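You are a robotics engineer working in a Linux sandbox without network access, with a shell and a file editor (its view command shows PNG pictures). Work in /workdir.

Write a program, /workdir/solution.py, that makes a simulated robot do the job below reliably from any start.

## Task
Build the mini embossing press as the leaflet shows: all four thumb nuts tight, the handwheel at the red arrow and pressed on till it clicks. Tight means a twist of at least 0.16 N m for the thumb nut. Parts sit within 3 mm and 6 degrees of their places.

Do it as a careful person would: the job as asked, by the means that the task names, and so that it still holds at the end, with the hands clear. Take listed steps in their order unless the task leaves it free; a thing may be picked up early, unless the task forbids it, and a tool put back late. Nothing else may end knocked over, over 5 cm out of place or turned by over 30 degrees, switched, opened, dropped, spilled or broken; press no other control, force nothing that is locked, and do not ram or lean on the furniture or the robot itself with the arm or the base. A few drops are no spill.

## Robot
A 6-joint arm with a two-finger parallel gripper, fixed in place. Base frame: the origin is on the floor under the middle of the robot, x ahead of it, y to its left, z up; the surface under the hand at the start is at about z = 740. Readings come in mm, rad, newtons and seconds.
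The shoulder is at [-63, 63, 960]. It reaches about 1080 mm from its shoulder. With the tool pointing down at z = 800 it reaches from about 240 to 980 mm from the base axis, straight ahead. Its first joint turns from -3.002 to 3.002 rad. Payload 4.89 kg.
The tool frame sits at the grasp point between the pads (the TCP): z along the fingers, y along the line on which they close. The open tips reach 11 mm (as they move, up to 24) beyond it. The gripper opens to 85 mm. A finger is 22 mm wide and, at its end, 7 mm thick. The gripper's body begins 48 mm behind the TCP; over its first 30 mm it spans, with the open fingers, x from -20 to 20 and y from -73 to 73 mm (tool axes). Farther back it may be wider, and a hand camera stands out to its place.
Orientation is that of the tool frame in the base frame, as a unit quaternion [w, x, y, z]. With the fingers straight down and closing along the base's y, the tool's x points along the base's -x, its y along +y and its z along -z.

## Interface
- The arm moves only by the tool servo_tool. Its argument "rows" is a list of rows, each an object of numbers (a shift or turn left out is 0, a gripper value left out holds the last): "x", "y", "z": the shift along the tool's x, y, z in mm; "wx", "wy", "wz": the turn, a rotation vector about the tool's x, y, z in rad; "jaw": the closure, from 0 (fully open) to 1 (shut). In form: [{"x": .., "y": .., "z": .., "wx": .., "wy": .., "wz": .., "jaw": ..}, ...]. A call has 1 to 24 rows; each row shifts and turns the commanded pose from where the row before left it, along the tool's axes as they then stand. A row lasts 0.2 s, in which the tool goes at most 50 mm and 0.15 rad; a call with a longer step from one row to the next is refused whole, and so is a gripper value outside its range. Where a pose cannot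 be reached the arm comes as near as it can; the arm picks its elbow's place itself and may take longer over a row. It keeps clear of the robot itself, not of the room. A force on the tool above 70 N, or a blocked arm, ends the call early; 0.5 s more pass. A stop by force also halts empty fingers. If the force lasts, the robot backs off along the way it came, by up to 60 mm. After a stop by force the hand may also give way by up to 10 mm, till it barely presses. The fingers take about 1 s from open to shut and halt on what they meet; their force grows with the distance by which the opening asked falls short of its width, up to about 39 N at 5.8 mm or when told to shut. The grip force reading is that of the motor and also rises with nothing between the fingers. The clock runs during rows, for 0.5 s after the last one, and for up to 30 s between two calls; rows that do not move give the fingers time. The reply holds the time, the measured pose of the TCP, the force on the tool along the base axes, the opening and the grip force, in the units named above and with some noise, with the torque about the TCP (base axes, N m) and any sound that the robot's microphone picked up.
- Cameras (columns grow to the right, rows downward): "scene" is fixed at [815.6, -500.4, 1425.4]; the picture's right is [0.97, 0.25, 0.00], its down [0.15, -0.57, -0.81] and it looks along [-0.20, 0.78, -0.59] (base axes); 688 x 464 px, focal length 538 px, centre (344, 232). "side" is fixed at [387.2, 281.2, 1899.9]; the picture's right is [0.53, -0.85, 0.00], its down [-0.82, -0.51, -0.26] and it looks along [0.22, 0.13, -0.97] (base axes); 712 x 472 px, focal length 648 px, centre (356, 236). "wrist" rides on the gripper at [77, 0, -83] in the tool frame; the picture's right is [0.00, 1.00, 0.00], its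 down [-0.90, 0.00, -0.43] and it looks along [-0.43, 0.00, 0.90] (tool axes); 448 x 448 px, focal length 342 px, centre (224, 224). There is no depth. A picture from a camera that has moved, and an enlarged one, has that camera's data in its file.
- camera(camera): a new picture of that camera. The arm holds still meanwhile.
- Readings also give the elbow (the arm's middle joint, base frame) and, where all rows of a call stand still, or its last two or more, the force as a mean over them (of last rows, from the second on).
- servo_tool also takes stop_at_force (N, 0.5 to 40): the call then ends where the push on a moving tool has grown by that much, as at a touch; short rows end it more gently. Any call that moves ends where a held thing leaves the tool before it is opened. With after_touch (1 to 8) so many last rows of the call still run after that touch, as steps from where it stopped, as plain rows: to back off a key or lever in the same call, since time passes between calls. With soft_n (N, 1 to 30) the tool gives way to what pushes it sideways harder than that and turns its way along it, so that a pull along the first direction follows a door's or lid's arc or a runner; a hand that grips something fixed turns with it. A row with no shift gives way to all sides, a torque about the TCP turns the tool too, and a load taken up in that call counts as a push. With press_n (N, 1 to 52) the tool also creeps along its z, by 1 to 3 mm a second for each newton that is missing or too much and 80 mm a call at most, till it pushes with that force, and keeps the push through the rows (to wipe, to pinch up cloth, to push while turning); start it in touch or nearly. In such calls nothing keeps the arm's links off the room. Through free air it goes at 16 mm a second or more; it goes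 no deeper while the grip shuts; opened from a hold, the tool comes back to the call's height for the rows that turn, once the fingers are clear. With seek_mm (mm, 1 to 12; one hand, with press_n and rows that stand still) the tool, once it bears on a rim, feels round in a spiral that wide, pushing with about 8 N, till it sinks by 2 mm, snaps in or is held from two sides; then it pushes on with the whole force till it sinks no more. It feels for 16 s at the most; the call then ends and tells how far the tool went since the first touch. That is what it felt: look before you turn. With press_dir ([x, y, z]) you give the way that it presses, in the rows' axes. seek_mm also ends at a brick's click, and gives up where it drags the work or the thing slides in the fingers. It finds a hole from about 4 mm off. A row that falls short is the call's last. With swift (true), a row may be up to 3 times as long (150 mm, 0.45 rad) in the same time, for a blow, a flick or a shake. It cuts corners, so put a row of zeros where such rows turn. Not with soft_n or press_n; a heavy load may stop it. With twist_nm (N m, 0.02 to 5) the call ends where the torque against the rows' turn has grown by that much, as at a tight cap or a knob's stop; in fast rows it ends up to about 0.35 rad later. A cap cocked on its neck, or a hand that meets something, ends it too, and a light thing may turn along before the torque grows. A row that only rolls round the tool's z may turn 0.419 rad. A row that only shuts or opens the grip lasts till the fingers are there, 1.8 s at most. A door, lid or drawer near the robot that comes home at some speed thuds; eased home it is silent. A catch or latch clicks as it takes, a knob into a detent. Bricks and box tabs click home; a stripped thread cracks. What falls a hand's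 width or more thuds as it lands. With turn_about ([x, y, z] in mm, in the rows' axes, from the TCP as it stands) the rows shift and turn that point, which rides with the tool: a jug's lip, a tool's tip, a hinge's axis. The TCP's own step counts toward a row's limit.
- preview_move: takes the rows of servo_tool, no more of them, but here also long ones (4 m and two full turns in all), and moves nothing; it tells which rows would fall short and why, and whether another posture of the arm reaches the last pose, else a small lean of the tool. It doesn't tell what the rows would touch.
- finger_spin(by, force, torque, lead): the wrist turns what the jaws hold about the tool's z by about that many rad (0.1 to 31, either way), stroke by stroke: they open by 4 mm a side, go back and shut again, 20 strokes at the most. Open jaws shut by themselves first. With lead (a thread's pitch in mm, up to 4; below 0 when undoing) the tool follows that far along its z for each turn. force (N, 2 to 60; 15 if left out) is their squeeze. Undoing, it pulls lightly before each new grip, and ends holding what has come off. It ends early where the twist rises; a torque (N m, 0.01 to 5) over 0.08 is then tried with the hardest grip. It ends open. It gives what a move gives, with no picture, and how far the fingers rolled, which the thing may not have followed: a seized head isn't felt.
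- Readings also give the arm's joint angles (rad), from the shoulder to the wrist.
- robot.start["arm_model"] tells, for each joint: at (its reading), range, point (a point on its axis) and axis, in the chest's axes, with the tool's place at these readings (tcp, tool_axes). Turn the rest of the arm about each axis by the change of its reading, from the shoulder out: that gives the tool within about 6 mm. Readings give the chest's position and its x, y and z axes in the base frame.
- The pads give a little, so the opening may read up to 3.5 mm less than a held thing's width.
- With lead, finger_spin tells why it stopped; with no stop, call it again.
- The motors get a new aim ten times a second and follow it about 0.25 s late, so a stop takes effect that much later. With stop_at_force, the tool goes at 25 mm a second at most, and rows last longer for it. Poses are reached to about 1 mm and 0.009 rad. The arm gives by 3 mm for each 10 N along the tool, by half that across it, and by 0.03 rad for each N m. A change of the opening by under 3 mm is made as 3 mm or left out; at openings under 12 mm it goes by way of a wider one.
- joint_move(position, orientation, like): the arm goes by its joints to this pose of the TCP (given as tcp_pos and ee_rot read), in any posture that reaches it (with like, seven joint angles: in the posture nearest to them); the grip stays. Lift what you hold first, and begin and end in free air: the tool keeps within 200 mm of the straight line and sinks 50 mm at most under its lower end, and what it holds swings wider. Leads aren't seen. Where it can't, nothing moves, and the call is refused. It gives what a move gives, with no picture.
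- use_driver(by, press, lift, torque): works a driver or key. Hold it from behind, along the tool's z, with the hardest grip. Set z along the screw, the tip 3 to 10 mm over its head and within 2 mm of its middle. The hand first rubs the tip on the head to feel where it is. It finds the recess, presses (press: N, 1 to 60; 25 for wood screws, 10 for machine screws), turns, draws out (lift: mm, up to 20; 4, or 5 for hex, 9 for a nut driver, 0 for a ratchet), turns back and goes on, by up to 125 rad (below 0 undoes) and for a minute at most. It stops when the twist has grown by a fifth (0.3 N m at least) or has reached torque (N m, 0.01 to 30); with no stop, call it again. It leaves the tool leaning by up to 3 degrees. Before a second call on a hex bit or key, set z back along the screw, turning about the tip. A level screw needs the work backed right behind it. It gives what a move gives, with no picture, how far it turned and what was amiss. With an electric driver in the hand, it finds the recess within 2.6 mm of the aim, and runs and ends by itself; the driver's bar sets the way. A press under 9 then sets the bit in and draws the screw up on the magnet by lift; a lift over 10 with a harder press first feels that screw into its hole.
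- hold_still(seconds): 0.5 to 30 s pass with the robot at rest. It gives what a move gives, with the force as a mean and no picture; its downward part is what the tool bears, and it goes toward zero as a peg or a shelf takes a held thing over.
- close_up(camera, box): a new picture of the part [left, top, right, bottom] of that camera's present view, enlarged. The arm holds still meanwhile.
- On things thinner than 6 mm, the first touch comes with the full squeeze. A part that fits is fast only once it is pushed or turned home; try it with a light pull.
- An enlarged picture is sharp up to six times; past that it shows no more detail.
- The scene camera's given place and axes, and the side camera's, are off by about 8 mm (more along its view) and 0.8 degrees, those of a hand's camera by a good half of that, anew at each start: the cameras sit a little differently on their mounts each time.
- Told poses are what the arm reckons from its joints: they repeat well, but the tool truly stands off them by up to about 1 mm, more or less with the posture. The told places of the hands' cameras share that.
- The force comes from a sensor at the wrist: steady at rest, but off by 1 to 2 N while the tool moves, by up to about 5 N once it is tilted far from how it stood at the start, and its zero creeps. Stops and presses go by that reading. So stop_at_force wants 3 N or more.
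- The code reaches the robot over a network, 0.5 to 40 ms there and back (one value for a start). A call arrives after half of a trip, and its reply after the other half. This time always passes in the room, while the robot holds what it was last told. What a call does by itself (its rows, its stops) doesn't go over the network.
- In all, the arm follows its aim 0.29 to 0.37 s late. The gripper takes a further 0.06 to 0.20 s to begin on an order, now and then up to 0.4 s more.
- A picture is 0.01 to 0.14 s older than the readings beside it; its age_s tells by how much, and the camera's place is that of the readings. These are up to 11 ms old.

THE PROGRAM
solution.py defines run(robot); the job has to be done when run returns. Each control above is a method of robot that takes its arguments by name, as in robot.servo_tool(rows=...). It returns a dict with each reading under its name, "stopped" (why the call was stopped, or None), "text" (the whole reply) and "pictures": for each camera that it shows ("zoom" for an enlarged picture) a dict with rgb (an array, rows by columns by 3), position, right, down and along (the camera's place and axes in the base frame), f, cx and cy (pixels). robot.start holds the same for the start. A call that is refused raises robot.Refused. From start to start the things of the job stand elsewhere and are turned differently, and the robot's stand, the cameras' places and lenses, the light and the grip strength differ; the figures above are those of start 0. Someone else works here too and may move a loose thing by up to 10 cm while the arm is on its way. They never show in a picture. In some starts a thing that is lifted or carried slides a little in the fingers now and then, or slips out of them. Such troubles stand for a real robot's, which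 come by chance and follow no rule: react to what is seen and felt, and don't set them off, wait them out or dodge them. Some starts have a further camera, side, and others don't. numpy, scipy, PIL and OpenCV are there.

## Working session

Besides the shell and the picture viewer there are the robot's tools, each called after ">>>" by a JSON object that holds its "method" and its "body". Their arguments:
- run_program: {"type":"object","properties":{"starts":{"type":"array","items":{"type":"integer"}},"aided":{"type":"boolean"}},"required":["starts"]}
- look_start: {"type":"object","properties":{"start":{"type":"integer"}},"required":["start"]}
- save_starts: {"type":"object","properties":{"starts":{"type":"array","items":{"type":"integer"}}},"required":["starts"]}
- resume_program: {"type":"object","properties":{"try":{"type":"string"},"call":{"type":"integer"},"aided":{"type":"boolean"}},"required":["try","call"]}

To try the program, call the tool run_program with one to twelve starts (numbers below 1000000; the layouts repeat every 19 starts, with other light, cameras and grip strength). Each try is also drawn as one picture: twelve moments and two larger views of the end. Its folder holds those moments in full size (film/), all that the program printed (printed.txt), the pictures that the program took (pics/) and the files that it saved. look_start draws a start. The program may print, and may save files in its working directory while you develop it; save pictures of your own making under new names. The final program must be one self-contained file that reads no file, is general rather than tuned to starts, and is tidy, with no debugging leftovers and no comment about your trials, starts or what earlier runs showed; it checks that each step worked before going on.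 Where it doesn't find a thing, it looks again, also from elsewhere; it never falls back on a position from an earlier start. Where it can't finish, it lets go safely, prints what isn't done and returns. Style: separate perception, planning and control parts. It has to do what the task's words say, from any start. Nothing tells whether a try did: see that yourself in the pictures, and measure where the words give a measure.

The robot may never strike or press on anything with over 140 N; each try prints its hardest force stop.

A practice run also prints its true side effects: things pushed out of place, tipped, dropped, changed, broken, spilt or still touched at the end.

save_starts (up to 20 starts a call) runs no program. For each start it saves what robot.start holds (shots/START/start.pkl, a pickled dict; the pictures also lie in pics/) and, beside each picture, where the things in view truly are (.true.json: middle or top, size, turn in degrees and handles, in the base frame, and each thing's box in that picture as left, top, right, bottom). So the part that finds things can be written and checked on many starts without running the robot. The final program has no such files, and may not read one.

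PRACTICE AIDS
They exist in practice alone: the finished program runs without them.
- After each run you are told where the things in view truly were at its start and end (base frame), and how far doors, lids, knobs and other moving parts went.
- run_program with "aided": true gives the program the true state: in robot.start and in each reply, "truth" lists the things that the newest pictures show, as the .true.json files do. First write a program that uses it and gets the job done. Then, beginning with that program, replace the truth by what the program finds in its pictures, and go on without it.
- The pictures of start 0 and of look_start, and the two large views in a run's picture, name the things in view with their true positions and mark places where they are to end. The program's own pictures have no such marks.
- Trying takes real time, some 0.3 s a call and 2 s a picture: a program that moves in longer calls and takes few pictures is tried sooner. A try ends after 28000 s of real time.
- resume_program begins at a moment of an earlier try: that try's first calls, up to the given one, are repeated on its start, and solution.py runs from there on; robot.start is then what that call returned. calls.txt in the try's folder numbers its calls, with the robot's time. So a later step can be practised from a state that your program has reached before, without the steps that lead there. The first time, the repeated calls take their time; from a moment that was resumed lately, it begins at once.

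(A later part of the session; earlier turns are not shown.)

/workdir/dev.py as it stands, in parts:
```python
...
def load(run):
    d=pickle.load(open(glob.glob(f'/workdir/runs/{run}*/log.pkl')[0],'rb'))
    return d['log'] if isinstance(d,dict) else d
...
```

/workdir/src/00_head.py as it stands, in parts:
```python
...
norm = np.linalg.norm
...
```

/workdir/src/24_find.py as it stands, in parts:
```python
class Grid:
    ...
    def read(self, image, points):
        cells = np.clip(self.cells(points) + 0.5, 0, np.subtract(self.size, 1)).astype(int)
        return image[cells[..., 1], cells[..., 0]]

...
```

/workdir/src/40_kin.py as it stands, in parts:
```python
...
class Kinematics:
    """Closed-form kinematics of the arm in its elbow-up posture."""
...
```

```bash
cd /workdir && sed -n 300,600p src/60_job.py; cat build.py
```

```text
        if fit.length > 100:
            if fit.support < 0.42:
                raise Setback("the press is not where it was")
            press.pose = frame(about(Z, heading_of(fit.pose[:, 0])), fit.pose[:3, 3])
        if self.planner.room_to_fit(load.kind, Grasp(load.pose, self.grasp.width), goal, [], press, 0.3) <= 0:
            raise Setback(f"the {load.kind.name} has shifted too far in the fingers")
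        return press.pose @ goal @ inv(load.pose)

    def slide(self, tool, way, seat):
        """Goes along the way, slowly where the part may catch, till a push or the seat stops it."""
        distances = [(self.arm.aim[:3, 3] - tool[:3, 3]) @ way]
        while distances[-1] > seat.let_go - seat.beyond + 0.6:
            distances.append(distances[-1] - (3.0 if seat.let_go + 7 < distances[-1] < seat.meets - 17 else 1.25))
        if distances[1:]:
            self.arm.follow([shifted(tool, distance * way) for distance in distances[1:]], stop_at_force=6)

    def approach(self, goal, way):
        """Brings the held part in line with its goal, short of touching; returns the tool's pose at the goal."""
        arm, (first, last) = self.arm, self.load.kind.seat.looks
        self.go(shifted(self.world.press.pose @ goal @ inv(self.load.pose), first * way), 32)
        tool = self.align(goal, (0.6, 3, 8))
        arm.line(shifted(tool, first * way), 7, settle=0)
        for _ in range(3):
            if not arm.line(shifted(tool, last * way), 4.5, stop_at_force=8):
                arm.line(shifted(arm.aim, 25 * way), 5)
                raise Setback("something is in the way on the press")
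            arm.trust_reading()
            before, tool = tool, self.align(goal, (0.3, 3))
            if norm(step_between(before, tool)) < 1.5:
                break
        return tool

    def insert(self, tool, way, unloaded):
        """Slides the held part home, feeling for the way in wherever it catches."""
        arm, seat = self.arm, self.load.kind.seat
        for seek in (2, 2, 3, 4, None):
            self.slide(tool, way, seat)
            if (arm.pose[:3, 3] - tool[:3, 3]) @ way > seat.let_go + 2.5:
                before = self.load.pose
                self.measure_load(self.eyes.look())
                tool = shifted(tool, tool[:3, :3] @ (before - self.load.pose)[:3, 3] @ way * way)
            distance = (arm.pose[:3, 3] - tool[:3, 3]) @ way
            trace("  slide short", round(distance - seat.let_go, 1), "force", np.round(arm.force, 1), "off", np.round(step_between(tool, arm.pose), 1))
            if distance < seat.let_go + 2.5:
                return
            if seek:
                arm.press(-way, np.clip(unloaded + 6, 2, 12), seek)
                tool = shifted(arm.aim, (tool[:3, 3] - arm.aim[:3, 3]) @ way * way)
        arm.line(shifted(arm.aim, (seat.looks[0] - distance) * way), 3)
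        raise Setback(f"the {self.load.kind.name} does not go on")

    def click_home(self, way, unloaded):
        """Presses the wheel on till it clicks, with less force than would push the press away."""
        arm = self.arm
        for force in (8, 12, 15):
            if not arm.clicked:
                arm.press(-way, unloaded + force)
                trace("  press", force, np.round(arm.pose[:3, 3], 1), np.round(arm.force, 1), arm.clicked)
        if not arm.clicked and arm.line(shifted(arm.aim, WHEEL.seat.looks[1] * way), 2, stop_at_force=12):
            raise Setback("the handwheel does not click")

    def tighten(self, seated):
        """Runs the nut down, from the top of its post to the seated place, till it is tight."""
        arm, rolled = self.arm, 0.0
        self.unload()
        arm.grip(self.grasp.width + 10)
        for _ in range(5):
            tips = max(NUT.seat.let_go - 1.8 - rolled * THREAD_PITCH / (2 * np.pi), -2)
            place = seated + (tips + tip_reach(self.grasp.width)) * Z
            centred = frame(pointing_down(heading_of(-arm.aim[:, 0])), place)
            arm.trust_reading()
            arm.follow([shifted(centred, 1.5 * Z)] * 2 + [centred])
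            arm.spin(by=15, force=15, torque=NUT_TORQUE, lead=THREAD_PITCH)
            rolled += arm.reading["fingers rolled"]
            trace("  spin", round(rolled, 1), round(arm.pose[2, 3] - centred[2, 3], 1), np.round(arm.reading["wrist_torque"], 2))
            if "twist" in str(arm.reading["stopped"]):
                return
        self.let_go(Z, 7)
        raise Setback("the thumb nut does not get tight", seated)

    def sits(self, kind, goal, views):
        """Whether the views show a part sitting at its goal; if so it is noted as fitted."""
        world, way = self.world, kind.seat.way
        if not views:
            return False
        built = Thing(BASE, world.press.pose, world.press.shape.carrying(kind.shape, goal))
        built.pose = locate(built, views, world.loose, doubt_of(built, 1.5, 2)).pose
        part = Thing(kind, built.pose @ goal)
        doubts = [(spread,) * 5 + (8 if kind is NUT else spread,) for spread in (1.5, 4)]
        fit = relocate(part, views, world.loose + [Thing(BASE, built.pose, world.press.shape)], doubts)
        pose = inv(built.pose) @ fit.pose
        miss = step_between(goal, pose if kind.axis is None else spun_towards(pose, kind.axis, goal))
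        trace("  sits", np.round(miss, 1), round(fit.support, 2), "base", np.round(step_between(world.press.pose, built.pose)[[0, 1, 2, 5]], 1))
        if fit.support < 0.45 or norm(miss[:3]) > 2.8 or abs(miss[:3] @ way) > 1.8 or norm(miss[3:]) > 4:
            return False
        world.press.pose = built.pose
        world.fit_on(kind, nudged(pose, -0.7 * miss))
        return True

    def has_dropped_home(self, thing):
        """Whether a part that needs no more than its weight lies in its place already; if so it is noted as fitted."""
        world, kind = self.world, thing.kind
        for goal in self.planner.goals(kind) if kind not in (NUT, WHEEL) else ():
            pose = inv(world.press.pose) @ thing.pose
            miss = step_between(goal, pose if kind.axis is None else spun_towards(pose, kind.axis, goal))
            if norm(miss[:3]) < 6 and norm(miss[3:]) < 8:
                world.loose.remove(thing)
                if self.sits(kind, goal, self.views_of(thing.centre, 240, 3)):
                    return True
                world.loose.append(thing)
                break
        return False

    def fit(self, goal):
        """Takes the held part to its goal on the press, makes it fast, lets go and checks how it sits."""
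        arm, press, kind = self.arm, self.world.press, self.load.kind
        way = press.pose[:3, :3] @ kind.seat.way
        tool = self.approach(goal, way)
        place, unloaded, arm.clicked = apply(press.pose, goal[:3, 3]), arm.force @ way, False
        self.insert(tool, way, unloaded)
        if kind is NUT:
            self.tighten(place)
        elif kind is WHEEL:
            self.click_home(way, unloaded)
        self.let_go(way, 7 if kind is NUT else 3.5)
        if not (self.sits(kind, goal, [self.eyes.look()]) or self.sits(kind, goal, self.views_of(place, 240, 3))):
            raise Setback(f"the {kind.name} does not sit as it should", place)

    def withdraw(self):
        """Raises the hand well clear of everything."""
        top = self.planner.raised(self.arm.aim, self.world.site.level + 260)
        if top is not None:
            self.go(top, 30)


# ======================================================================================
# The job
# ======================================================================================

def as_setback(error):
    """A reckoning that fails on odd pictures is a setback like any other: new pictures may mend it."""
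    trace(__import__("traceback").format_exc()[-900:], level=9 if isinstance(error, Setback) else 1)
    return error if isinstance(error, Setback) else Setback(f"a reckoning failed ({error!r})")


def get_ready(builder):
    for shift in (0.0, 8.0, -5.0):
        try:
            return builder.explore(shift)
        except Exception as error:
            print(f"Looking again: {as_setback(error)}.")
    raise Setback("the table could not be made out")


def shift_press(builder):
    """Turns and shifts the base to where the hand can do all the work on it; tells whether it now stands so."""
    world, planner = builder.world, builder.planner
    builder.inspect_press()
    if planner.suits_well(world.press.pose):
        return True
    plan = planner.press_move()
    if plan is None:
        raise Setback("there is no better place for the base")
    trace("moving the base by", np.round(step_between(world.press.pose, plan.goal)))
    builder.move_press(plan)
    builder.inspect_press()
    return planner.suits(world.press.pose)


def look_again(builder, thing, thorough=False):
    """The thing as it is seen from close by."""
    def matches():
        return sorted((other for other in world.loose if other.kind is thing.kind and norm(other.centre - centre) < 40),
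                      key=lambda other: norm(other.centre - centre))

    world, centre = builder.world, thing.centre
    views = builder.inspect(centre, count=2 + thorough, doubted=[thing])
    if views and (thorough or not matches()):
        hints = matches()[:1]
        world.loose = [other for other in world.loose if other not in hints]
        world.add_astray(thing.kind, views, centre, thing.shape.radius + 25, hints + [thing])
    if not matches():
        raise Setback(f"the {thing.kind.name} is not where it was", centre)
    return matches()[0]


def advance(builder, kind, setbacks):
    """Makes one move towards fitting the parts of this kind; tells whether another kind is due now."""
    world, planner = builder.world, builder.planner
    if world.due() is not kind:
        return True
    if world.press_lost:
        builder.inspect_press()
    candidates = sorted((thing for thing in world.loose if thing.kind is kind),
                        key=lambda thing: norm(thing.centre - world.press.centre))
    if not candidates:
        raise Setback(f"no {kind.name} is in sight")
    thing = look_again(builder, candidates[setbacks // 3 % len(candidates)], setbacks % 3 == 2)
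    if builder.has_dropped_home(thing):
        return world.due() is not kind
    plan = planner.plan(thing)
    if plan and plan.pick.thing is not thing:
        plan = planner.indirect(planner.picks(look_again(builder, plan.pick.thing)), thing.centre)
    if plan is None:
        if setbacks:
            builder.stir(thing, setbacks // 2)
        raise Setback(f"the {kind.name} cannot be taken as it lies", thing.centre)
    trace(plan.pick.thing.kind.name, np.round(thing.centre), np.round(thing.pose[2, :3], 2), "tilt", round(tilt_of(plan.pick.tool)), "w", plan.pick.grasp.width, round(plan.pick.opening), "cost", round(plan.cost, 1), "fit" if plan.fitted else "put", np.round(plan.goal[:3, 3]))
    builder.pick(plan.pick)
    if plan.fitted:
        builder.fit(plan.goal)
    else:
        builder.put_down(plan.goal)
    return world.due() is not kind


def review(builder):
    """A falling part may cock a feed table or knock a roller out; such a part counts as loose again."""
    for part, pose in builder.world.unseated(builder.inspect_press(3)):
        builder.world.loosen(part, pose)
        if not builder.has_dropped_home(builder.world.loose[-1]):
            print(f"The {part.kind.name} has left its seat.")
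    return True


def recover(builder, setback):
    """Frees the hand, finds whatever has gone astray, and checks that the press has taken no harm."""
    world, carried = builder.world, builder.load is not None
    if builder.holds():
        builder.inspect(world.press.centre, 240, 380, 3)
        builder.set_aside()
    else:
        builder.unload()
        builder.seek(np.r_[builder.arm.pose[:2, 3], world.site.level] if carried else setback.place)
    if carried and any(part.kind in COVERS for part in world.fitted) and world.lacking(PLATE):
        review(builder)


def persist(builder, step, tries):
    """Repeats a step, recovering from its setbacks, till it reports success, keeps failing or has used its tries."""
    setbacks, pending = [], None
    for _ in range(tries):
        try:
            if pending:
                recover(builder, pending)
            pending = None
            if step(len(setbacks)):
                return True
            setbacks.clear()
        except Exception as error:
            pending = as_setback(error)
            print(f"Setback: {pending}.")
            setbacks.append(str(pending))
            if setbacks.count(str(pending)) > 5:
                break
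    return False


def fit_all(builder, kind):
    """Puts the base where the hand can work on it, if it is not there, and fits the parts of this kind."""
    world, planner = builder.world, builder.planner
    suits = planner.suits if world.fitted else planner.suits_well
    if not suits(world.press.pose) and planner.press_picks():
        persist(builder, lambda _: shift_press(builder), 4)
    if not persist(builder, lambda setbacks: advance(builder, kind, setbacks), 30):
        raise Setback(f"the {kind.name} could not be fitted")
    trace("==", kind.name, "done at", builder.arm.reading["clock"])


def build(builder):
    get_ready(builder)
    for _ in range(2 * len(ORDER)):
        if builder.world.due():
            fit_all(builder, builder.world.due())
    persist(builder, lambda _: review(builder), 3)


def leave(builder):
    """Ends with empty fingers and the hand clear of everything."""
    for action in (builder.set_aside, builder.put_down_here, builder.withdraw):
        try:
            if builder.holds() or action == builder.withdraw:
                action()
        except Exception as error:
            print(f"On leaving: {as_setback(error)}.")


def run(robot):
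    builder = Builder(robot)
    try:
        build(builder)
    except Exception as error:
        print(f"Stopped: {as_setback(error)}.")
    if builder.world.site:
        leave(builder)
    undone = [f"{builder.world.lacking(kind)} x {kind.name}" for kind in ORDER if builder.world.lacking(kind)]
    print("Not fitted: " + ", ".join(undone) + "." if undone else "The press is built.")
import glob,sys,re
parts=[open(f).read().strip('\n') for f in sorted(glob.glob('/workdir/src/[0-9]*.py'))]
text='\n\n\n'.join(parts)+'\n'
if 'final' in sys.argv:
    text=re.sub(r'\n\n\ndef trace\(.*?print\(\*words\)','',text,flags=re.S)
    text='\n'.join(l for l in text.split('\n') if not l.lstrip().startswith('trace('))
else:
    text+=open('/workdir/tail_dev.py').read()+''.join(a+'\n' for a in sys.argv[1:])
compile(text,'solution.py','exec')
open('/workdir/solution.py','w').write(text);print(len(text.split('\n')),'lines')
```

```bash
cd /workdir && cat tail_dev.py && python build.py "RESUME=('037_start146',205)" && sed -n 200,212p runs/037_start146/calls.txt | cut -c1-200; tail -40 runs/037_start146/trace.txt | cut -c1-200
```

```text
# ---- development only ----
TRACE = 1
RESUME = None
NOSIDE = False
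_run, _advance, _get_ready = run, advance, get_ready
_KINDS = {k.name: k for k in ORDER + (BASE,)}
_SNAPS = {}
class _Recorder:
    def __init__(self, robot):
        self.robot, self.start, self.log = robot, robot.start, []
        self.Refused = robot.Refused
    def __getattr__(self, name):
        def call(**kw):
            reply = getattr(self.robot, name)(**kw)
            keep = dict(reply)
            keep["pictures"] = {k: dict(p, rgb=cv2.imencode(".png", np.ascontiguousarray(p["rgb"]))[1]) for k, p in reply.get("pictures", {}).items()}
            self.log.append((name, kw, keep))
            return reply
        return call
def trace(*words, level=1):
    if TRACE >= level:
        print(f"[{len(_REC.log)}]" if "_REC" in globals() else "", *words, flush=True)
def _snap(b):
    w = b.world
    site = {k: v for k, v in w.site.__dict__.items() if k != "grid"}
    return dict(site=site, press=w.press.pose, loose=[(t.kind.name, t.pose) for t in w.loose], fitted=[(t.kind.name, t.pose) for t in w.fitted],
                cal=(b.eyes.calibration.error, b.eyes.calibration.cast), aim=b.arm.aim, reading={k: v for k, v in b.arm.reading.items() if k != "pictures"})
def _restore(b, s):
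    w = b.world
    w.site = Site.__new__(Site); w.site.__dict__.update(s["site"]); w.site.grid = Grid((-500, -900), (1500, 1300))
    w.press, w.loose, w.fitted = Thing(BASE, s["press"]), [Thing(_KINDS[n], p) for n, p in s["loose"]], []
    for n, p in s["fitted"]: w.fit_on(_KINDS[n], p)
    b.eyes.calibration.error, b.eyes.calibration.cast = s["cal"]
    b.arm.aim, b.arm.reading = s["aim"], s["reading"]
def advance(builder, *a):
    if "_REC" in globals():
        _SNAPS[len(_REC.log)] = _snap(builder)
        trace("SNAP")
    return _advance(builder, *a)
def get_ready(builder):
    if RESUME:
        return _restore(builder, _OLD["snaps"][RESUME[1]])
    _get_ready(builder)
    if "_REC" in globals():
        _SNAPS[len(_REC.log)] = _snap(builder)
def run(robot):
    import pickle, time, traceback
    global _REC, _OLD
    np.set_printoptions(suppress=True, linewidth=170)
    _REC = _Recorder(robot); t0 = time.time(); c0 = time.process_time()
    if RESUME:
        _OLD = pickle.load(open(f"/workdir/runs/{RESUME[0]}/log.pkl", "rb"))
        _REC.start, _REC.log = _OLD["start"], _OLD["log"][:RESUME[1]]
    if NOSIDE:
        _REC.start = dict(_REC.start, pictures={k: v for k, v in _REC.start["pictures"].items() if k != "side"})
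    import io, contextlib
    with open("trace.txt", "w") as out, contextlib.redirect_stdout(out):
        try:
            _run(_REC)
        except Exception:
            print(traceback.format_exc()[-1200:])
        finally:
            pickle.dump(dict(start=dict(_REC.start), log=_REC.log, snaps=_SNAPS), open("log.pkl", "wb"))
    print("".join(l for l in open("trace.txt") if not l.startswith("["))[-900:], end="")
    print("real s", round(time.time() - t0), "cpu", round(time.process_time() - c0), "calls", len(_REC.log), "pictures", sum(n in ("camera", "close_up") for n, _, _ in _REC.log))
DROPS = None   # (seed, chance, names or None, (first, last) seconds after gripping)
_go, _pick, _done = Builder.go, Builder.lift, {}
def _lift(self, way):
    _done["t"] = self.arm.reading["clock"]
    return _pick(self, way)
Builder.lift = _lift
def _go_dropping(self, goal, stride=45.0):
    if DROPS and self.load and self.load.kind is not BASE and stride == 32:
        name = self.load.kind.name
        key = (name, len(self.world.fitted))
        rng = _done.setdefault("rng", np.random.default_rng(DROPS[0] + int(abs(self.eyes.first["position"][0]) * 10)))
        if key not in _done and (DROPS[2] is None or any(n in name for n in DROPS[2])):
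            _done[key] = 1
            legs = self.planner.route(self.arm.aim, goal, self.arm.width, self.load)
            if legs and rng.random() < DROPS[1]:
                when, t, poses = rng.uniform(*DROPS[3]), self.arm.reading["clock"] - _done["t"], []
                t0 = t
                for leg in legs:
                    for p in self.planner.leg(*leg, stride):
                        t += 0.2
                        if t < when: poses.append(p)
                    t += 0.5
                if poses: self.arm.follow(poses, 0)
                self.arm.grip(min(self.grasp.width + 8, 85))
                trace("DROP", name, np.round(self.arm.pose[:3, 3]), "to press", round(norm((self.arm.pose[:3, 3] - self.world.press.centre)[:2])), "t", round(when, 1), "in", round(t0, 1), round(t, 1))
                self.grasp = Grasp(self.grasp.hold, 999)
                raise Setback("dropped for the test")
    return _go(self, goal, stride)
Builder.go = _go_dropping
LAB = None   # (names, repeats): only pick, carry and drop these
_build = build
def build(builder):
    if not LAB:
        return _build(builder)
    world, planner = builder.world, builder.planner
    get_ready(builder)
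    if not planner.suits_well(world.press.pose):
        persist(builder, lambda _: shift_press(builder), 4)
    for name in LAB[0]:
        kind = next(k for k in ORDER if name in k.name)
        for n in range(LAB[1]):
            def step(setbacks):
                for key in [k for k in _done if not isinstance(k, str)]: del _done[key]
                try:
                    return advance(builder, kind, setbacks)
                except Setback as s:
                    if "for the test" not in str(s): raise
                    recover(builder, s)
                    return True
            ok = persist(builder, step, 12)
            print("LAB", name, n, ok)
            if not ok:
                if builder.holds(): builder.set_aside()
                break
LOSE = None  # seed: the believed pose of the press is upset after each stage
_fit_all = fit_all
def fit_all(builder, kind):
    _fit_all(builder, kind)
    if LOSE and kind is not WHEEL:
        rng = _done.setdefault("rng2", np.random.default_rng(LOSE + int(abs(builder.eyes.first["position"][0]) * 10)))
        if rng.random() > 0.3: return
        builder.withdraw()
        step = np.r_[rng.uniform(5, 100) * towards(rng.uniform(0, 360)), 0, 0, rng.uniform(-25, 25)]
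        trace("LOSE", np.round(builder.world.press.pose[:3, 3]), round(heading_of(builder.world.press.pose[:, 0])), "by", np.round(step))
        builder.world.press.pose = nudged(builder.world.press.pose, step)
        persist(builder, lambda _: builder.inspect_press(), 4)
        trace("FOUND", np.round(builder.world.press.pose[:3, 3]), round(heading_of(builder.world.press.pose[:, 0])))
TWIST = False  # every part's first pick is a twisted one
_plan = Planner.plan
def _plan_twisted(self, thing):
    key = ("tw", thing.kind.name, len(self.world.fitted))
    if TWIST and key not in _done and any(n in thing.kind.name for n in TWIST):
        _done[key] = 1
        plan = self.indirect(self.picks(thing, twists=(-30, 30) if len(self.world.fitted) % 2 else (-15, 15)), thing.centre)
        trace("TWIST", plan and (plan.pick.twist, plan.pick.grasp.width, plan.pick.opening))
        if plan: return plan
    return _plan(self, thing)
Planner.plan = _plan_twisted
2763 lines
200 373.9 s servo_tool
201 374.0 s camera
202 378.4 s servo_tool
203 378.4 s camera
204 385.9 s servo_tool
205 385.9 s camera
206 387.8 s servo_tool
207 387.8 s camera
208 400.7 s servo_tool
209 400.7 s camera
210 402.6 s servo_tool
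211 402.6 s camera
212 409.5 s servo_tool
[154] == long drive roller done at 280.5
[154] SNAP
[160] feed table [891. 339. 778.] [0.   0.01 1.  ] tilt 0 w 51.9 70 cost 1.7 fit [  0. -45.  16.]
[164]   recheck [ 0.5 -0.1  0.4  0.2 -0.7  0.1] 0.91
[166]   recheck [-0.2  0.2 -0.4  0.2  0.3 -0. ] 0.88
[167]   width 52.1 of 51.9
[170]   hold [-0.2  -0.01  1.57  0.06 -0.27 -0.01] 0.87
[175]   hold [-0.27  0.07  0.33 -0.11 -0.12 -0.06] 0.88
[175]   base 1595 [ 0.03  0.1  -0.    0.02 -0.   -0.04] 0.79
[178]   hold [ 0.22 -0.07 -0.18 -0.02  0.17 -0.09] 0.87
[178]   base 1056 [-0.    0.04  0.06  0.01  0.01  0.02] 0.8
[179]   slide short -0.1 force [ 1.4 -0.7 -0.8] off [ 0.  -0.1  5.9 -0.   0.1 -0.1]
[183]   sits [-0.2  0.6  0.1  0.3 -0.1  0.1] 0.88 base [-0.2  0.1 -0.1 -0. ]
[183] SNAP
[188] feed table [1067.  343.  770.] [ 0. -0.  1.] tilt 35 w 6 24 cost 20.2 put [620. 304. 739.]
[191]   recheck [-0.1 -0.1  0.2  0.2  0.   0.1] 0.91
[193]   recheck [ 0.3  2.1  3.8 -1.5  1.3 -1.5] 0.19
Setback: the feed table is not where it was.
[201] sought; missing []
[201] SNAP
Setback: the feed table cannot be taken as it lies.
[205] sought; missing []
[205] SNAP
[207]   astray feed table [(array([1134.,  411.,  769.]), array([ 0., -0.,  1.]), np.False_)]
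Setback: the feed table cannot be taken as it lies.
[209] sought; missing []
[209] SNAP
Setback: the feed table cannot be taken as it lies.
[213] sought; missing []
[213] SNAP
Setback: the feed table cannot be taken as it lies.
[217] sought; missing []
[217] SNAP
[219]   astray feed table [(array([1134.,  411.,  769.]), array([ 0., -0.,  1.]), np.False_)]
Setback: the feed table cannot be taken as it lies.
[221] sought; missing []
[221] SNAP
Setback: the feed table cannot be taken as it lies.
Stopped: the feed table could not be fitted.
Not fitted: 1 x feed table, 2 x double bearing, 1 x short idle roller, 2 x bearing cap, 1 x handle plate, 4 x thumb nut, 1 x handwheel.
```

>>> {"method": "resume_program", "body": {"try": "037_start146", "call": 205}}

```text
start 146: the program ran to its end; ended at 526 s after 54 calls; force stops 0; side effects: none; picture: runs/038_start146/film.png
truly, at the start (base frame, mm): press base middle [746.0, 488.0, 801.0], turned 163.0 degrees; foot bearing middle [455.0, 509.0, 765.0], turned -150.0 degrees; foot bearing middle [567.0, 619.0, 765.0], turned -108.0 degrees; double bearing middle [409.0, 430.0, 762.0], turned -98.0 degrees; double bearing middle [659.0, 689.0, 757.0], turned 160.0 degrees; bearing cap middle [389.0, 576.0, 757.0], turned -45.0 degrees; bearing cap middle [509.0, 680.0, 757.0], turned 117.0 degrees; long drive roller middle [774.0, 116.0, 763.0], turned 45.0 degrees; short idle roller middle [803.0, 167.0, 763.0], turned 45.0 degrees; feed table middle [891.0, 339.0, 779.0], turned -45.0 degrees; feed table middle [1067.0, 343.0, 771.0], turned -65.0 degrees; handle plate middle [827.0, 247.0, 776.0], turned -45.0 degrees; thumb nut middle [354.0, 596.0, 755.0], turned -21.0 degrees; thumb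 nut middle [373.0, 668.0, 755.0], turned 131.0 degrees; thumb nut middle [399.0, 730.0, 752.0], turned -127.0 degrees; thumb nut middle [464.0, 733.0, 755.0], turned -135.0 degrees
truly, at the end (base frame, mm): press base middle [722.0, 465.0, 801.0], turned -157.0 degrees; foot bearing middle [783.0, 491.0, 773.0], turned 23.0 degrees; foot bearing middle [662.0, 440.0, 773.0], turned -157.0 degrees; double bearing middle [619.0, 304.0, 778.0], turned -70.0 degrees; double bearing middle [659.0, 689.0, 757.0], turned 160.0 degrees; bearing cap middle [389.0, 576.0, 757.0], turned -45.0 degrees; bearing cap middle [509.0, 680.0, 757.0], turned 117.0 degrees; long drive roller middle [709.0, 459.0, 789.0], turned 113.0 degrees; short idle roller middle [803.0, 167.0, 763.0], turned 45.0 degrees; feed table middle [705.0, 506.0, 787.0], turned -157.0 degrees; feed table middle [1134.0, 411.0, 771.0], turned -64.0 degrees; handle plate middle [827.0, 247.0, 776.0], turned -45.0 degrees; thumb nut middle [354.0, 596.0, 755.0], turned -22.0 degrees; thumb nut middle [373.0, 668.0, 755.0], turned 131.0 degrees; thumb nut middle [399.0, 730.0, 752.0], turned -127.0 degrees; thumb nut middle [464.0, 733.0, 755.0], turned -135.0 degrees
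Setback: the feed table cannot be taken as it lies.
Setback: the feed table cannot be taken as it lies.
Setback: the feed table cannot be taken as it lies.
Setback: the feed table cannot be taken as it lies.
Setback: the feed table cannot be taken as it lies.
Setback: the feed table cannot be taken as it lies.
Stopped: the feed table could not be fitted.
Not fitted: 1 x feed table, 2 x double bearing, 1 x short idle roller, 2 x bearing cap, 1 x handle plate, 4 x thumb nut, 1 x handwheel.
real s 124 cpu 67 calls 259 pictures 86
```

```bash
cd /workdir && cat runs/038_start146/trace.txt | cut -c1-220; cat t77.py
```

```text
[205] SNAP
Setback: the feed table cannot be taken as it lies.
[209] sought; missing []
[209] SNAP
[211] stir feed table [1135.  411.  769.] 0 False
Setback: the feed table cannot be taken as it lies.
[213] sought; missing []
[213] SNAP
[215]   astray feed table [(array([1134.,  411.,  769.]), array([ 0., -0.,  1.]), np.False_)]
[215] stir feed table [1134.  411.  769.] 1 True
[219]   recheck [ 0.3 -0.1  0.8  0.  -0.2 -0.1] 0.86
[221]   recheck [ 0.2  0.  -0.4 -0.4  0.   0.1] 0.87
[222]   width 18.1 of 17.75
[225]   hold [ 0.21 -0.08  0.79  0.16 -0.32  0.35] 0.89
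[234]    stop: stopped in row 23: the force on the tool changed by as much as was asked; the commanded pose now lies on the row's line, as far along as the tool got [1056.6  369.4  841. ] [ 0.7 -1.6 -1.4] 18.1
[235]   raked [-37. -15. -31.   0.  -0.  -0.] [ 1.7 -1.2 -2.3] -1.85
[236]   raked [-75. -29. -43.   0.  -0.  -0.] [ 0.9 -1.3 -2.1] -1.85
[238]   hold [-0.06 -0.02  0.04  0.03  0.13 -0.25] 0.88
[240]   hold [-0.09  0.01  0.06  0.02  0.11  0.02] 0.87
[242]    stop: stopped in row 10: the force on the tool changed by as much as was asked; the commanded pose now lies on the row's line, as far along as the tool got [605.4 298.4 818.5] [ 0.7 -1.2 -0.7] 18.1
Setback: the feed table cannot be taken as it lies.
[248] sought; missing []
[248] SNAP
[250] stir feed table [1134.  411.  770.] 0 False
Setback: the feed table cannot be taken as it lies.
[252] sought; missing []
[252] SNAP
[254] stir feed table [1134.  411.  770.] 0 False
Setback: the feed table cannot be taken as it lies.
[256] sought; missing []
[256] SNAP
[258]   astray feed table [(array([1134.,  411.,  770.]), array([ 0., -0.,  1.]), np.False_)]
[258] stir feed table [1134.  411.  770.] 0 False
Setback: the feed table cannot be taken as it lies.
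Stopped: the feed table could not be fitted.
Not fitted: 1 x feed table, 2 x double bearing, 1 x short idle roller, 2 x bearing cap, 1 x handle plate, 4 x thumb nut, 1 x handwheel.
exec(open('dev.py').read())
b,r=at('037_start146',224,1);w=b.world;P=b.planner
feed=next(t for t in w.loose if t.kind is FEED);print(feed.centre,P.kinematics.polar(frame(place=feed.centre)))
o=P.kinematics.origin
for rad in (1150,1160,1170,1180):
    feed.pose=resting(FEED.shape,feed.pose[:3,:3],o+rad*towards(21),w.site.level)
    t=time.time();s=P.raking(feed)
    print(rad,round(time.time()-t,1),s and (s.rake.thing.kind.name,s.rake.thing.centre,tilt_of(s.rake.tool),s.rake.cost,tilt_of(s.start),s.start[2,0],P.kinematics.polar(s.start),P.kinematics.joints(s.start),apply(s.rake.grasp.hold,s.rake.thing.shape.hull).max(0)))
```

View /workdir/runs/038_start146/film.png

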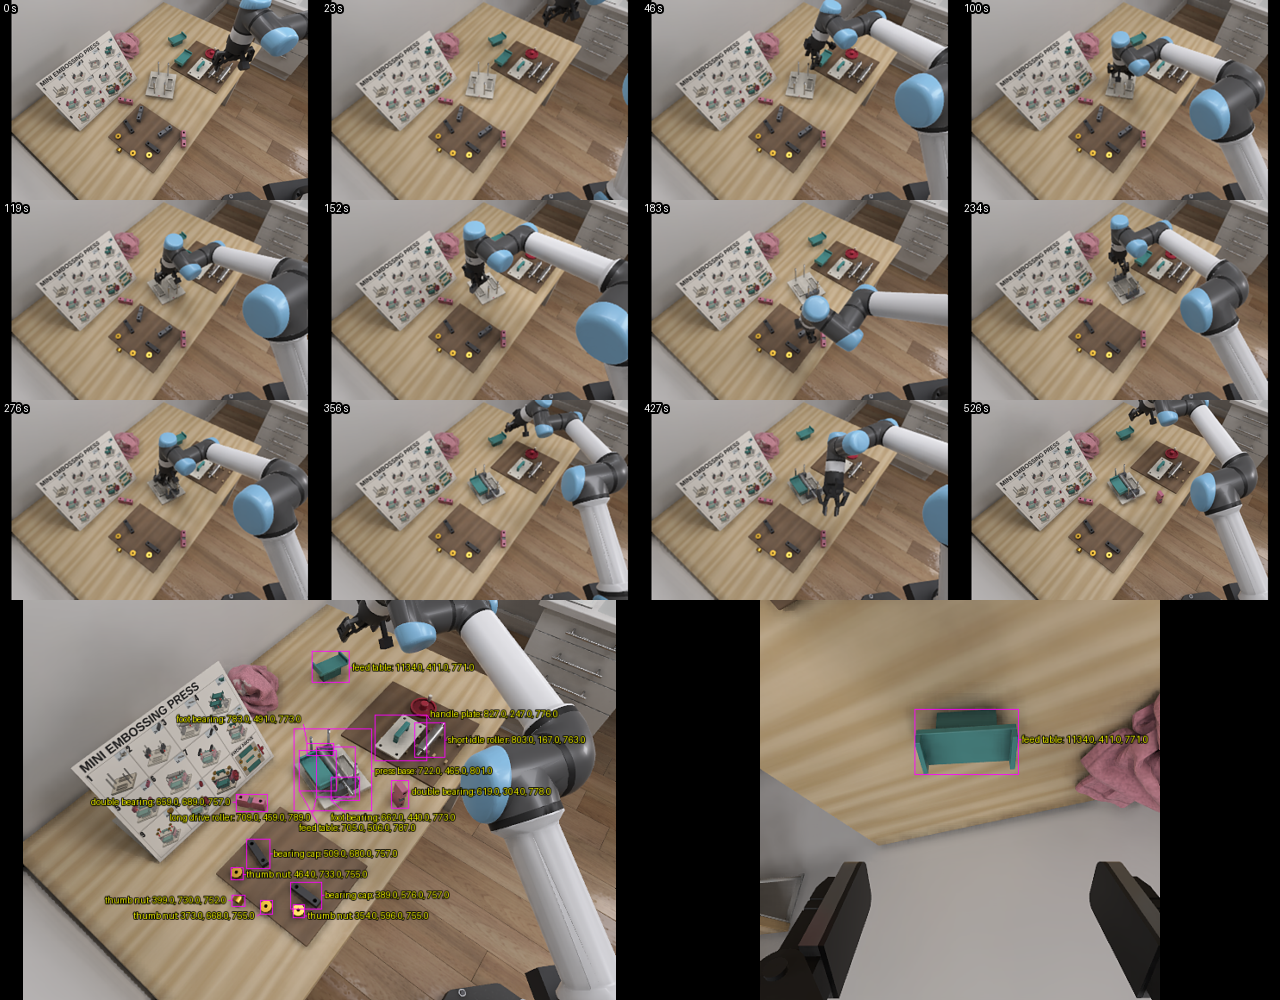

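```bash
cd /workdir && ls shots | tr '\n' ' '; cat dev.py; cat src/12_kinds.py; cat src/40_kin.py
```

```text
0 1 10 1000 1001 1002 1003 1004 1005 1006 1007 1008 1009 1010 1011 1012 1013 1014 1015 1016 1017 1018 1019 11 12 13 14 15 16 17 18 2 3 4 5 6 7 8 9 import glob,pickle,time,sys,os
os.environ.setdefault('OMP_NUM_THREADS','1');os.environ.setdefault('OPENBLAS_NUM_THREADS','1')
for _f in sorted(glob.glob('/workdir/src/[0-9]*.py')): exec(compile(open(_f).read(),_f,'exec'))
from mont import mont
np.set_printoptions(precision=2,suppress=True,linewidth=170)
def load(run):
    d=pickle.load(open(glob.glob(f'/workdir/runs/{run}*/log.pkl')[0],'rb'))
    return d['log'] if isinstance(d,dict) else d
def draw(view,lines,up=2,res=None,text=None):
    im=cv2.resize(np.clip(view.rgb,0,255).astype(np.uint8)[...,::-1],None,fx=up,fy=up,interpolation=cv2.INTER_CUBIC)
    for k,l in enumerate(lines):
        for i,p in enumerate(l.pixels):
            col=(0,255,0) if l.rim[i] else (255,200,0)
            if res is not None and not (abs(res[k][0][i])<1 and res[k][1][i]>0.3): col=(0,0,255)
            cv2.circle(im,tuple(int(v) for v in np.round(((p+.5)*up-.5)*16)),12,col,-1,cv2.LINE_AA,4)
    if text: cv2.putText(im,text,(4,14),0,0.5,(0,255,255),1)
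    return im
def site_image(site,things=(),box=(50,-350,1400,1050)):
    h=site.heights-site.level
    im=np.dstack([np.clip(60+h*.7,0,255),np.where(h>4,110,170)*site.even+40,np.where(site.area,160,40)]).astype(np.uint8)
    im[site.indoors<5]=(0,0,0)
    for t in things:
        for c in t.shape.corners:
            cv2.polylines(im,[cv2.convexHull(np.round(site.grid.cells(apply(t.pose,c))).astype(np.int32))],True,(255,255,255),1)
    a,b=site.grid.cells(box[:2]).astype(int),site.grid.cells(box[2:]).astype(int)
    return np.ascontiguousarray(im[a[1]:b[1],a[0]:b[0]][::-1])
class End(BaseException): pass
class Replay:
    """Feeds back the replies of a recorded try."""
    Refused=RuntimeError
    def __init__(self,run,upto=None):
        d=pickle.load(open(glob.glob(f'/workdir/runs/{run}/log.pkl')[0],'rb'));self.start,self.log=d['start'],d['log'];self.i=0;self.upto=upto or len(self.log)
    def reply(self,i):
        r=dict(self.log[i][2]);r['pictures']={k:dict(p,rgb=cv2.imdecode(p['rgb'],1)) for k,p in r['pictures'].items()};return r
    def __getattr__(self,name):
        def call(**kw):
            while self.i<self.upto and self.log[self.i][0]!=name and name in('camera','close_up'): 
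                if self.log[self.i][0] in('camera','close_up'): raise End('diverged at %d'%self.i)
                self.owner.arm.reading=self.log[self.i][2];self.i+=1
            if self.i>=self.upto: raise End('end')
            if self.log[self.i][0]!=name:
                return next(r for n,_,r in self.log[:self.i][::-1] if 'tcp_pos' in r)
            self.i+=1;return self.reply(self.i-1)
        return call
    def views(self,cal,idx=None):
        mount=inv(Arm(self).pose)@camera_pose(self.start['pictures']['wrist']);w=self.start['width'];out={}
        for i,(n,k,r) in enumerate(self.log):
            w=r.get('width',w)
            if r['pictures'] and n in('camera','close_up') and (idx is None or i in idx):
                p=list(self.reply(i)['pictures'].values())[0];out[i]=View(p,cal,camera_pose(p)@inv(mount),w)
        return out
def replay(run,upto=None,level=1):
    global TRACE
    TRACE=level;r=Replay(run,upto);b=Builder(r);r.owner=b
    try: build(b)
    except (End,Setback) as e: print('replay over:',e,r.i)
    return b,r
def bgr(v): return np.clip(v.rgb,0,255).astype(np.uint8)[...,::-1].copy()
def over(v,thing,up=2,blockers=(),text=None,crop=None):
    l=outline(thing.shape,thing.pose,v,blockers);sc=np.median(norm(l.gains,axis=1)) if len(l.points) else 1
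    res=find_edges(l,max(1.5,.7*sc),v.likeness(*thing.kind.colours)) if len(l.points) else None
    if res is not None: res=(res[0]/(1.5*np.hypot(.45,.2*sc)),res[1])
    im=draw(v,[l],up,[res] if res is not None else None)
    if crop:
        c=(v.project(thing.centre)*up).astype(int);h=int(crop*v.scale(thing.centre)*up);c=np.clip(c,0,im.shape[0]);im=np.pad(im,((h,h),(h,h),(0,0)))[c[1]:c[1]+2*h,c[0]:c[0]+2*h].copy()
    if text: cv2.putText(im,text,(4,20),0,0.7,(0,255,255),2)
    return im
_t=open('/workdir/tail_dev.py').read()
_KINDS={k.name:k for k in ORDER+(BASE,)}
exec(_t[_t.index('def _snap('):_t.index('def advance(')])
def at(run,call,level=1):
    """builder restored at the snapshot at or before that call, replaying from there"""
    global TRACE
    TRACE=level;r=Replay(run);S=pickle.load(open(f'/workdir/runs/{run}/log.pkl','rb'))['snaps'];k=max(k for k in S if k<=call)
    b=Builder(r);r.owner=b;_restore(b,S[k]);r.i=k;return b,r
@dataclass
class Grip:
    """A way to take a part, in its own axes. The fingers close along a line through the anchor, reach beyond it
    by the depth, and come from above or leaning about that line. With a slide, they hold it nearer a pad's corner."""
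    anchor: tuple
    across: np.ndarray
    width: float
    depth: float
    cost: float = 0.0
    leans: tuple = tuple(range(-180, 180, 15))
    slide: float = 0.0


@dataclass
class Seat:
    """How a part goes on: its places in the base's axes, the way it comes from, and distances along that way at
    which it first meets its guides, is looked at first and last, and is let go; it is aimed somewhat beyond."""
    places: tuple
    meets: float
    looks: tuple
    let_go: float = 0.0
    beyond: float = 3.0
    way: np.ndarray = field(default_factory=lambda: Z)
    turns: tuple = None
    steepest: float = 32.0


@dataclass(eq=False)
class Kind:
    """A kind of part. It is spotted by its hue, may rest with any of the ups on top, and looks alike after some turns.

    It may lie on a stand of some height. Some of it must show the tint. A shiny part's rim mirrors any colour.
    """
    name: str
    shape: Shape
    hue: tuple
    colours: tuple
    grips: list
    seat: Seat = None
    ups: tuple = (Z,)
    alike: tuple = (AXES,)
    mark: tuple = None
    axis: np.ndarray = None
    stand: float = 0.0
    shiny: bool = False
    tint: tuple = None


def block_grips(height, depths):
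    flat = [Grip((0, y, 0), X, 17.75, depth, abs(y) / 8 + k) for y in (0, -14, 14) for k, depth in enumerate(depths)]
    ends = [Grip((0, 0, 0), Y, 75.7, depth, 1.5 + k / 2) for k, depth in enumerate((4.5, 2, -2))]
    return flat + ends + [Grip((0, y, 0), Z, height, depth, 4) for y in (0, -20, 20) for depth in (3, -2)]


HALF_TURN = (AXES, about(Z, 180))
TWELFTHS = tuple(about(Z, heading) for heading in range(0, 360, 30))
NOT_GROUND, GREY, DARK_GREY = ("neutral", "rosy", "teal", "brass"), ("neutral",), ("neutral", "black")
ROLLS = tuple(about(X, angle) for angle in (0, -12, 12))
ROLLER_GRIPS = ([Grip((x, 0, 0), roll @ Y, 30, depth, abs(x) / 8, (0,))
                 for x in (0, -15, 15, -32, 32, -48, 48) for roll, depth in zip(ROLLS, (7, 5, 5))]
                + [Grip((x, 0, 0), Y, 11.9, 4, 10, (0,)) for x in (-69, 69)])
FEED_GRIPS = ([Grip((x, 0, 44.5), Y, 51.9, 3.5, abs(x) / 12) for x in (0, -15, 15, -30, 30, -42, 42)]
              + [Grip((x, y, 55), X, 6, depth, max(5, abs(y) / 2), tuple(range(-55, 56, 10)))
                 for x in (-51, 51) for y in (0, -10, 10, -20, 20) for depth in (4, 0, -4)]
              + [Grip((x, y, 44.5), Z, 7, 3, 6) for x in (0, -25, 25) for y in (-21, 21)]
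              + [Grip((0, 0, 20), X, 70, 4, 4), Grip((0, 0, 15), Y, 26, 5, 3)])
NUT_GRIPS = ([Grip((0, 0, 2), towards(heading), 26.2, depth, k)
              for heading in range(15, 180, 30) for k, depth in enumerate((4, 1, -2))]
             + [Grip((0, 0, 2), towards(heading), 26.2, -1, 2, (135 * side,), -5 * side)
                for heading in range(15, 180, 30) for side in (1, -1)])

BASE = Kind("base", base_shape(), NOT_GROUND, NOT_GROUND, [Grip((0, 0, 22), Y, 63.4, 3, 0, (-8, 8))],
            mark=((79, 0, 16), "rosy", 180))
FOOT = Kind("foot bearing", block_shape(16.95, (1,)), GREY, DARK_GREY, block_grips(33.9, (-2, -6)),
            Seat(((66, 0, 33), (-66, 0, 33)), 105.4, (148, 113)), (Z, X, -Z, Y), HALF_TURN, tint=("dark",))
LONG = Kind("long drive roller", roller_shape(True), GREY, GREY, ROLLER_GRIPS,
            Seat(((0, 0, 49.7),), 12, (100, 30), turns=ROLLS), axis=X, shiny=True)
FEED = Kind("feed table", feed_shape(), ("teal",), ("teal",), FEED_GRIPS,
            Seat(((0, 45, 16), (0, -45, 16)), 12, (120, 24), 6, 0),
            (Z, -Z, unit(Y + 0.32 * Z), unit(X + 0.46 * Z)), HALF_TURN)
DOUBLE = Kind("double bearing", block_shape(16.95, (1, -1)), ("rosy",), ("rosy",), block_grips(33.9, (-3, -6)),
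              Seat(((66, 0, 67), (-66, 0, 67)), 71.4, (114, 79)), (Z, X, Y), HALF_TURN + (about(X, 180), about(Y, 180)))
IDLE = Kind("short idle roller", roller_shape(False), GREY, GREY, ROLLER_GRIPS,
            Seat(((0, 0, 84),), 12, (67, 30), turns=tuple(turn @ roll for turn in HALF_TURN for roll in ROLLS)),
            alike=HALF_TURN, axis=X, shiny=True)
CAP = Kind("bearing cap", block_shape(9, (-1,)), GREY, DARK_GREY, block_grips(18, (4, 1)),
           Seat(((66, 0, 93), (-66, 0, 93)), 37.4, (80, 45)), (Z, X, -Z), HALF_TURN, tint=("dark",))
PLATE = Kind("handle plate", plate_shape(), ("cream",), ("neutral", "teal"),
             [Grip((0, 0, 32), Y, 15.6, 12, 0, (-30, -15, 0, 15, 30))], Seat(((0, 0, 102),), 19.4, (63, 28)),
             alike=HALF_TURN, stand=10)
NUT = Kind("thumb nut", nut_shape(), ("brass",), ("brass",), NUT_GRIPS,
           Seat(tuple(POSTS + 116 * Z), 12.9, (70, 35), 7, steepest=5), (Z, towards(15), -Z), TWELFTHS, axis=Z)
WHEEL = Kind("handwheel", wheel_shape(), ("rosy",), ("rosy", "neutral"),
             [Grip((0, 0, 19), towards(heading), 23.6, 7, 0, (-30, 30)) for heading in range(0, 180, 30)],
             Seat(((91.5, 0, 49.4),), 15, (75, 40), 0, 3, X, tuple(about(Y, 90) @ turn for turn in TWELFTHS), 61),
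             mark=((33, 0, 28), "neutral", 5), axis=Z)
HANDLE_GRIP = Grip((0, 0, 134), Y, 15.6, 12, 0, (0,))

ORDER = (FOOT, LONG, FEED, DOUBLE, IDLE, CAP, PLATE, NUT, WHEEL)
COVERS = {LONG: DOUBLE, FEED: PLATE, IDLE: CAP}
LOOKALIKES = ((PLATE,), (WHEEL,), (FEED,), (IDLE, LONG), (DOUBLE,), (FOOT, CAP), (NUT,))
TABLE_HEIGHT, MAT_THICKNESS = 740.0, 8.0
THREAD_PITCH, NUT_TORQUE = 1.25, 0.25


@dataclass(eq=False)
class Thing:
    kind: Kind
    pose: np.ndarray
    shape: Shape = None

    def __post_init__(self):
        self.shape = self.shape or self.kind.shape

    @property
    def centre(self):
        return apply(self.pose, self.shape.middle)


def spun_towards(pose, axis, wanted):
    """The pose turned about its own axis till it is as near as can be to the wanted orientation."""
    x, y, z, w = Rotation.from_matrix(pose[:3, :3].T @ wanted[:3, :3]).as_quat()
    return pose @ frame(about(axis, 2 * np.degrees(np.arctan2(axis @ [x, y, z], w))))
# ======================================================================================
# Planning
# ======================================================================================

class Kinematics:
    """Closed-form kinematics of the arm in its elbow-up posture."""

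    LOWER_HALF = np.array([-Z] + [towards(heading) * np.cos(dip) - Z * np.sin(dip)
                                  for heading in range(0, 360, 45) for dip in (0, 0.8)])

    def __init__(self, start):
        model = start["arm_model"]
        points, side = np.array(model["point"]), np.array(model["axis"][1])
        in_plane = points - np.outer(points @ side, side)
        self.origin = points[0] + start["chest position"]
        self.upper, self.fore = norm(in_plane[3] - in_plane[1]), norm(in_plane[4] - in_plane[3])
        self.offset = (points[5] - points[0]) @ side
        self.wrist = (points[5] - points[6]) @ model["axis"][5]
        self.hand = (model["tcp"] - points[5]) @ model["axis"][6]
        self.limits = np.delete(model["range"], 2, axis=0)

    def joints(self, pose):
        """The six joint angles (rad) for a tool pose; where it is out of reach, the elbow is stretched or folded."""
        centre = pose[:3, 3] - self.hand * pose[:3, 2] - self.origin
        radius = max(np.hypot(centre[0], centre[1]), self.offset + 1)
        swing = np.arctan2(centre[1], centre[0]) - np.arcsin(self.offset / radius)
        m = about(Z, -np.degrees(swing)) @ pose[:3, :3] * [-1, 1, -1]
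        dip = np.arctan2(m[0, 2], m[2, 2])
        out = np.sqrt(radius ** 2 - self.offset ** 2) - self.wrist * np.cos(dip)
        up = centre[2] + self.wrist * np.sin(dip)
        bend = np.clip((out ** 2 + up ** 2 - self.upper ** 2 - self.fore ** 2) / (2 * self.upper * self.fore), -1, 1)
        elbow = np.arccos(bend)
        lift = np.arctan2(out, up) - np.arctan2(self.fore * np.sin(elbow), self.upper + self.fore * bend)
        return np.array([swing, lift, elbow, lift + elbow - dip,
                         np.pi / 2 + np.arcsin(np.clip(m[1, 2], -1, 1)), -np.arctan2(m[1, 0], m[1, 1])])

    def polar(self, pose):
        """The pose's radius, heading and height as seen from the first joint."""
        place = pose[:3, 3] - self.origin
        return norm(place[:2]), heading_of(place), place[2]

    def orientation(self, q):
        angles = [q[1] + q[2] - q[3], np.pi / 2 - q[4], -q[5]]
        return about(Z, np.degrees(q[0])) @ Rotation.from_euler("YXZ", angles).as_matrix() * [-1, 1, -1]

    def reaches(self, pose, slack=1.0):
        """Whether the pose keeps clear of joint stops, a stretched elbow, a folded wrist and the robot's body."""
        if self.polar(shifted(pose, -self.hand * pose[:3, 2]))[0] < self.offset + 120:
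            return False
        q = self.joints(pose)
        inside = np.minimum(q - self.limits[:, 0], self.limits[:, 1] - q).min() > 0.03 + 0.07 * slack
        unfolded = q[1] > 0.04 * slack - 0.25 and np.sin(q[4]) > 0.4 + 0.1 * slack
        return bool(inside and unfolded and q[2] > 0.15 + 0.12 * slack)

    def undersides(self, pose):
        """Points on the lower half of the wrist housings and the forearm."""
        q = self.joints(pose)
        out, side = towards(np.degrees(q[0])), towards(np.degrees(q[0]) + 90)
        dip = q[1] + q[2] - q[3]
        centre = pose[:3, 3] - self.hand * pose[:3, 2]
        first = centre - self.wrist * (np.cos(dip) * out - np.sin(dip) * Z)
        elbow = self.origin + self.upper * (np.sin(q[1]) * out + np.cos(q[1]) * Z)
        knots = [centre + 70 * pose[:3, 2], centre, first, first - self.offset * side, elbow]
        spine = np.concatenate([np.linspace(a, b, int(norm(b - a) / 40) + 2) for a, b in zip(knots, knots[1:])])
        return (spine[:, None] + 56 * self.LOWER_HALF).reshape(-1, 3)
```

```bash
cd /workdir && cat > t80.py <<'E'
exec(open('dev.py').read())
import json
rows=[]
for s in sorted(map(int,os.listdir('shots'))):
    st=pickle.load(open(f'shots/{s}/start.pkl','rb'))
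    K=Kinematics(st)
    seen={}
    for f in glob.glob(f'shots/{s}/pics/*.true.json'):
        d=json.load(open(f))
        things=d if isinstance(d,list) else d.get('things',d)
        for t in things:
            p=t.get('middle') or t.get('top')
            if p: seen[(t['name'],tuple(np.round(p)))]=np.array(p)
    far=sorted(((round(norm(p[:2]-K.origin[:2])),n) for (n,_),p in seen.items()),reverse=True)
    print(s,s%19,[f for f in far if f[0]>930])
E
python t80.py | sort -k2,2n | cut -c1-200; sed -n '/def feed_shape/,/^def plate/p' src/10_shapes.py
```

```text
0 0 []
1007 0 []
1 1 []
1008 1 []
1009 2 []
2 2 []
1010 3 []
3 3 []
1011 4 []
4 4 []
1012 5 []
5 5 []
1013 6 []
6 6 []
1014 7 []
7 7 []
1015 8 []
8 8 []
1016 9 []
9 9 []
10 10 []
1017 10 []
1018 11 []
11 11 []
1000 12 []
1019 12 []
12 12 []
1001 13 []
13 13 []
1002 14 []
14 14 []
1003 15 []
15 15 []
1004 16 []
16 16 []
1005 17 []
17 17 []
1006 18 []
18 18 []
def feed_shape():
    """A foot, the table on it, and a guide at each end."""
    shape = Shape()
    shape.box((-35, 35), (-13, 13), (0, 41), 0.8)
    shape.box((-50, 50), (-25.95, 25.95), (41, 48), 0.8)
    for side in (-1, 1):
        shape.box((side * 48, side * 54), (-25.95, 25.95), (41, 61), 0.8)
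    return shape.finish()


def plate_shape():
```

```bash
cd /workdir && ls shots/13 shots/13/pics; head -c 700 shots/13/pics/*scene.true.json
```

```text
shots/13:
pics
start.pkl

shots/13/pics:
000_scene.json
000_scene.png
000_scene.true.json
000_side.json
000_side.png
000_side.true.json
000_wrist.json
000_wrist.png
000_wrist.true.json
{"time_s": 0.0, "things": [{"name": "press base", "centre": [746.0, 488.0, 801.0], "size": [170.0, 150.0, 121.0], "yaw": 163.0, "tilt": 0, "foot_top_z": [740.0, 861.0], "box": [215, 192, 312, 281]}, {"name": "foot bearing", "centre": [455.0, 509.0, 765.0], "size": [18.0, 76.0, 34.0], "yaw": -150.0, "tilt": 0, "foot_top_z": [748.0, 782.0], "box": [384, 229, 411, 267]}, {"name": "foot bearing", "centre": [567.0, 619.0, 765.0], "size": [18.0, 76.0, 34.0], "yaw": -108.0, "tilt": 0, "foot_top_z": [748.0, 782.0], "box": [325, 281, 364, 306]}, {"name": "double bearing", "centre": [409.0, 430.0, 762.0], "size": [18.0, 76.0, 34.0], "yaw": -98.0, "tilt": 10, "foot_top_z": [740.0, 784.0], "box": [398, 
```

```bash
cd /workdir && sed -i "s/t.get('middle') or t.get('top')/t.get('centre')/" t80.py && python t80.py | sort -k2,2n | cut -c1-200
```

```text
0 0 [(1038, 'feed table')]
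1007 0 [(1038, 'feed table')]
1 1 [(993, 'feed table')]
1008 1 [(993, 'feed table')]
1009 2 [(972, 'feed table')]
2 2 [(972, 'feed table')]
1010 3 [(990, 'feed table')]
3 3 [(990, 'feed table')]
1011 4 [(959, 'feed table')]
4 4 [(959, 'feed table')]
1012 5 []
5 5 []
1013 6 [(1010, 'feed table')]
6 6 [(1010, 'feed table')]
1014 7 [(973, 'feed table')]
7 7 [(974, 'feed table')]
1015 8 [(1009, 'feed table')]
8 8 [(1010, 'feed table')]
1016 9 [(1024, 'feed table'), (996, 'double bearing'), (938, 'foot bearing')]
9 9 [(1024, 'feed table'), (996, 'double bearing'), (938, 'foot bearing')]
10 10 [(937, 'feed table')]
1017 10 [(937, 'feed table')]
1018 11 [(982, 'feed table')]
11 11 [(982, 'feed table')]
1000 12 []
1019 12 []
12 12 []
1001 13 [(1064, 'feed table')]
13 13 [(1064, 'feed table')]
1002 14 [(971, 'feed table')]
14 14 [(971, 'feed table')]
1003 15 [(953, 'feed table')]
15 15 [(953, 'feed table')]
1004 16 []
16 16 []
1005 17 [(950, 'feed table')]
17 17 [(949, 'feed table')]
1006 18 [(1061, 'feed table')]
18 18 [(1061, 'feed table')]
```

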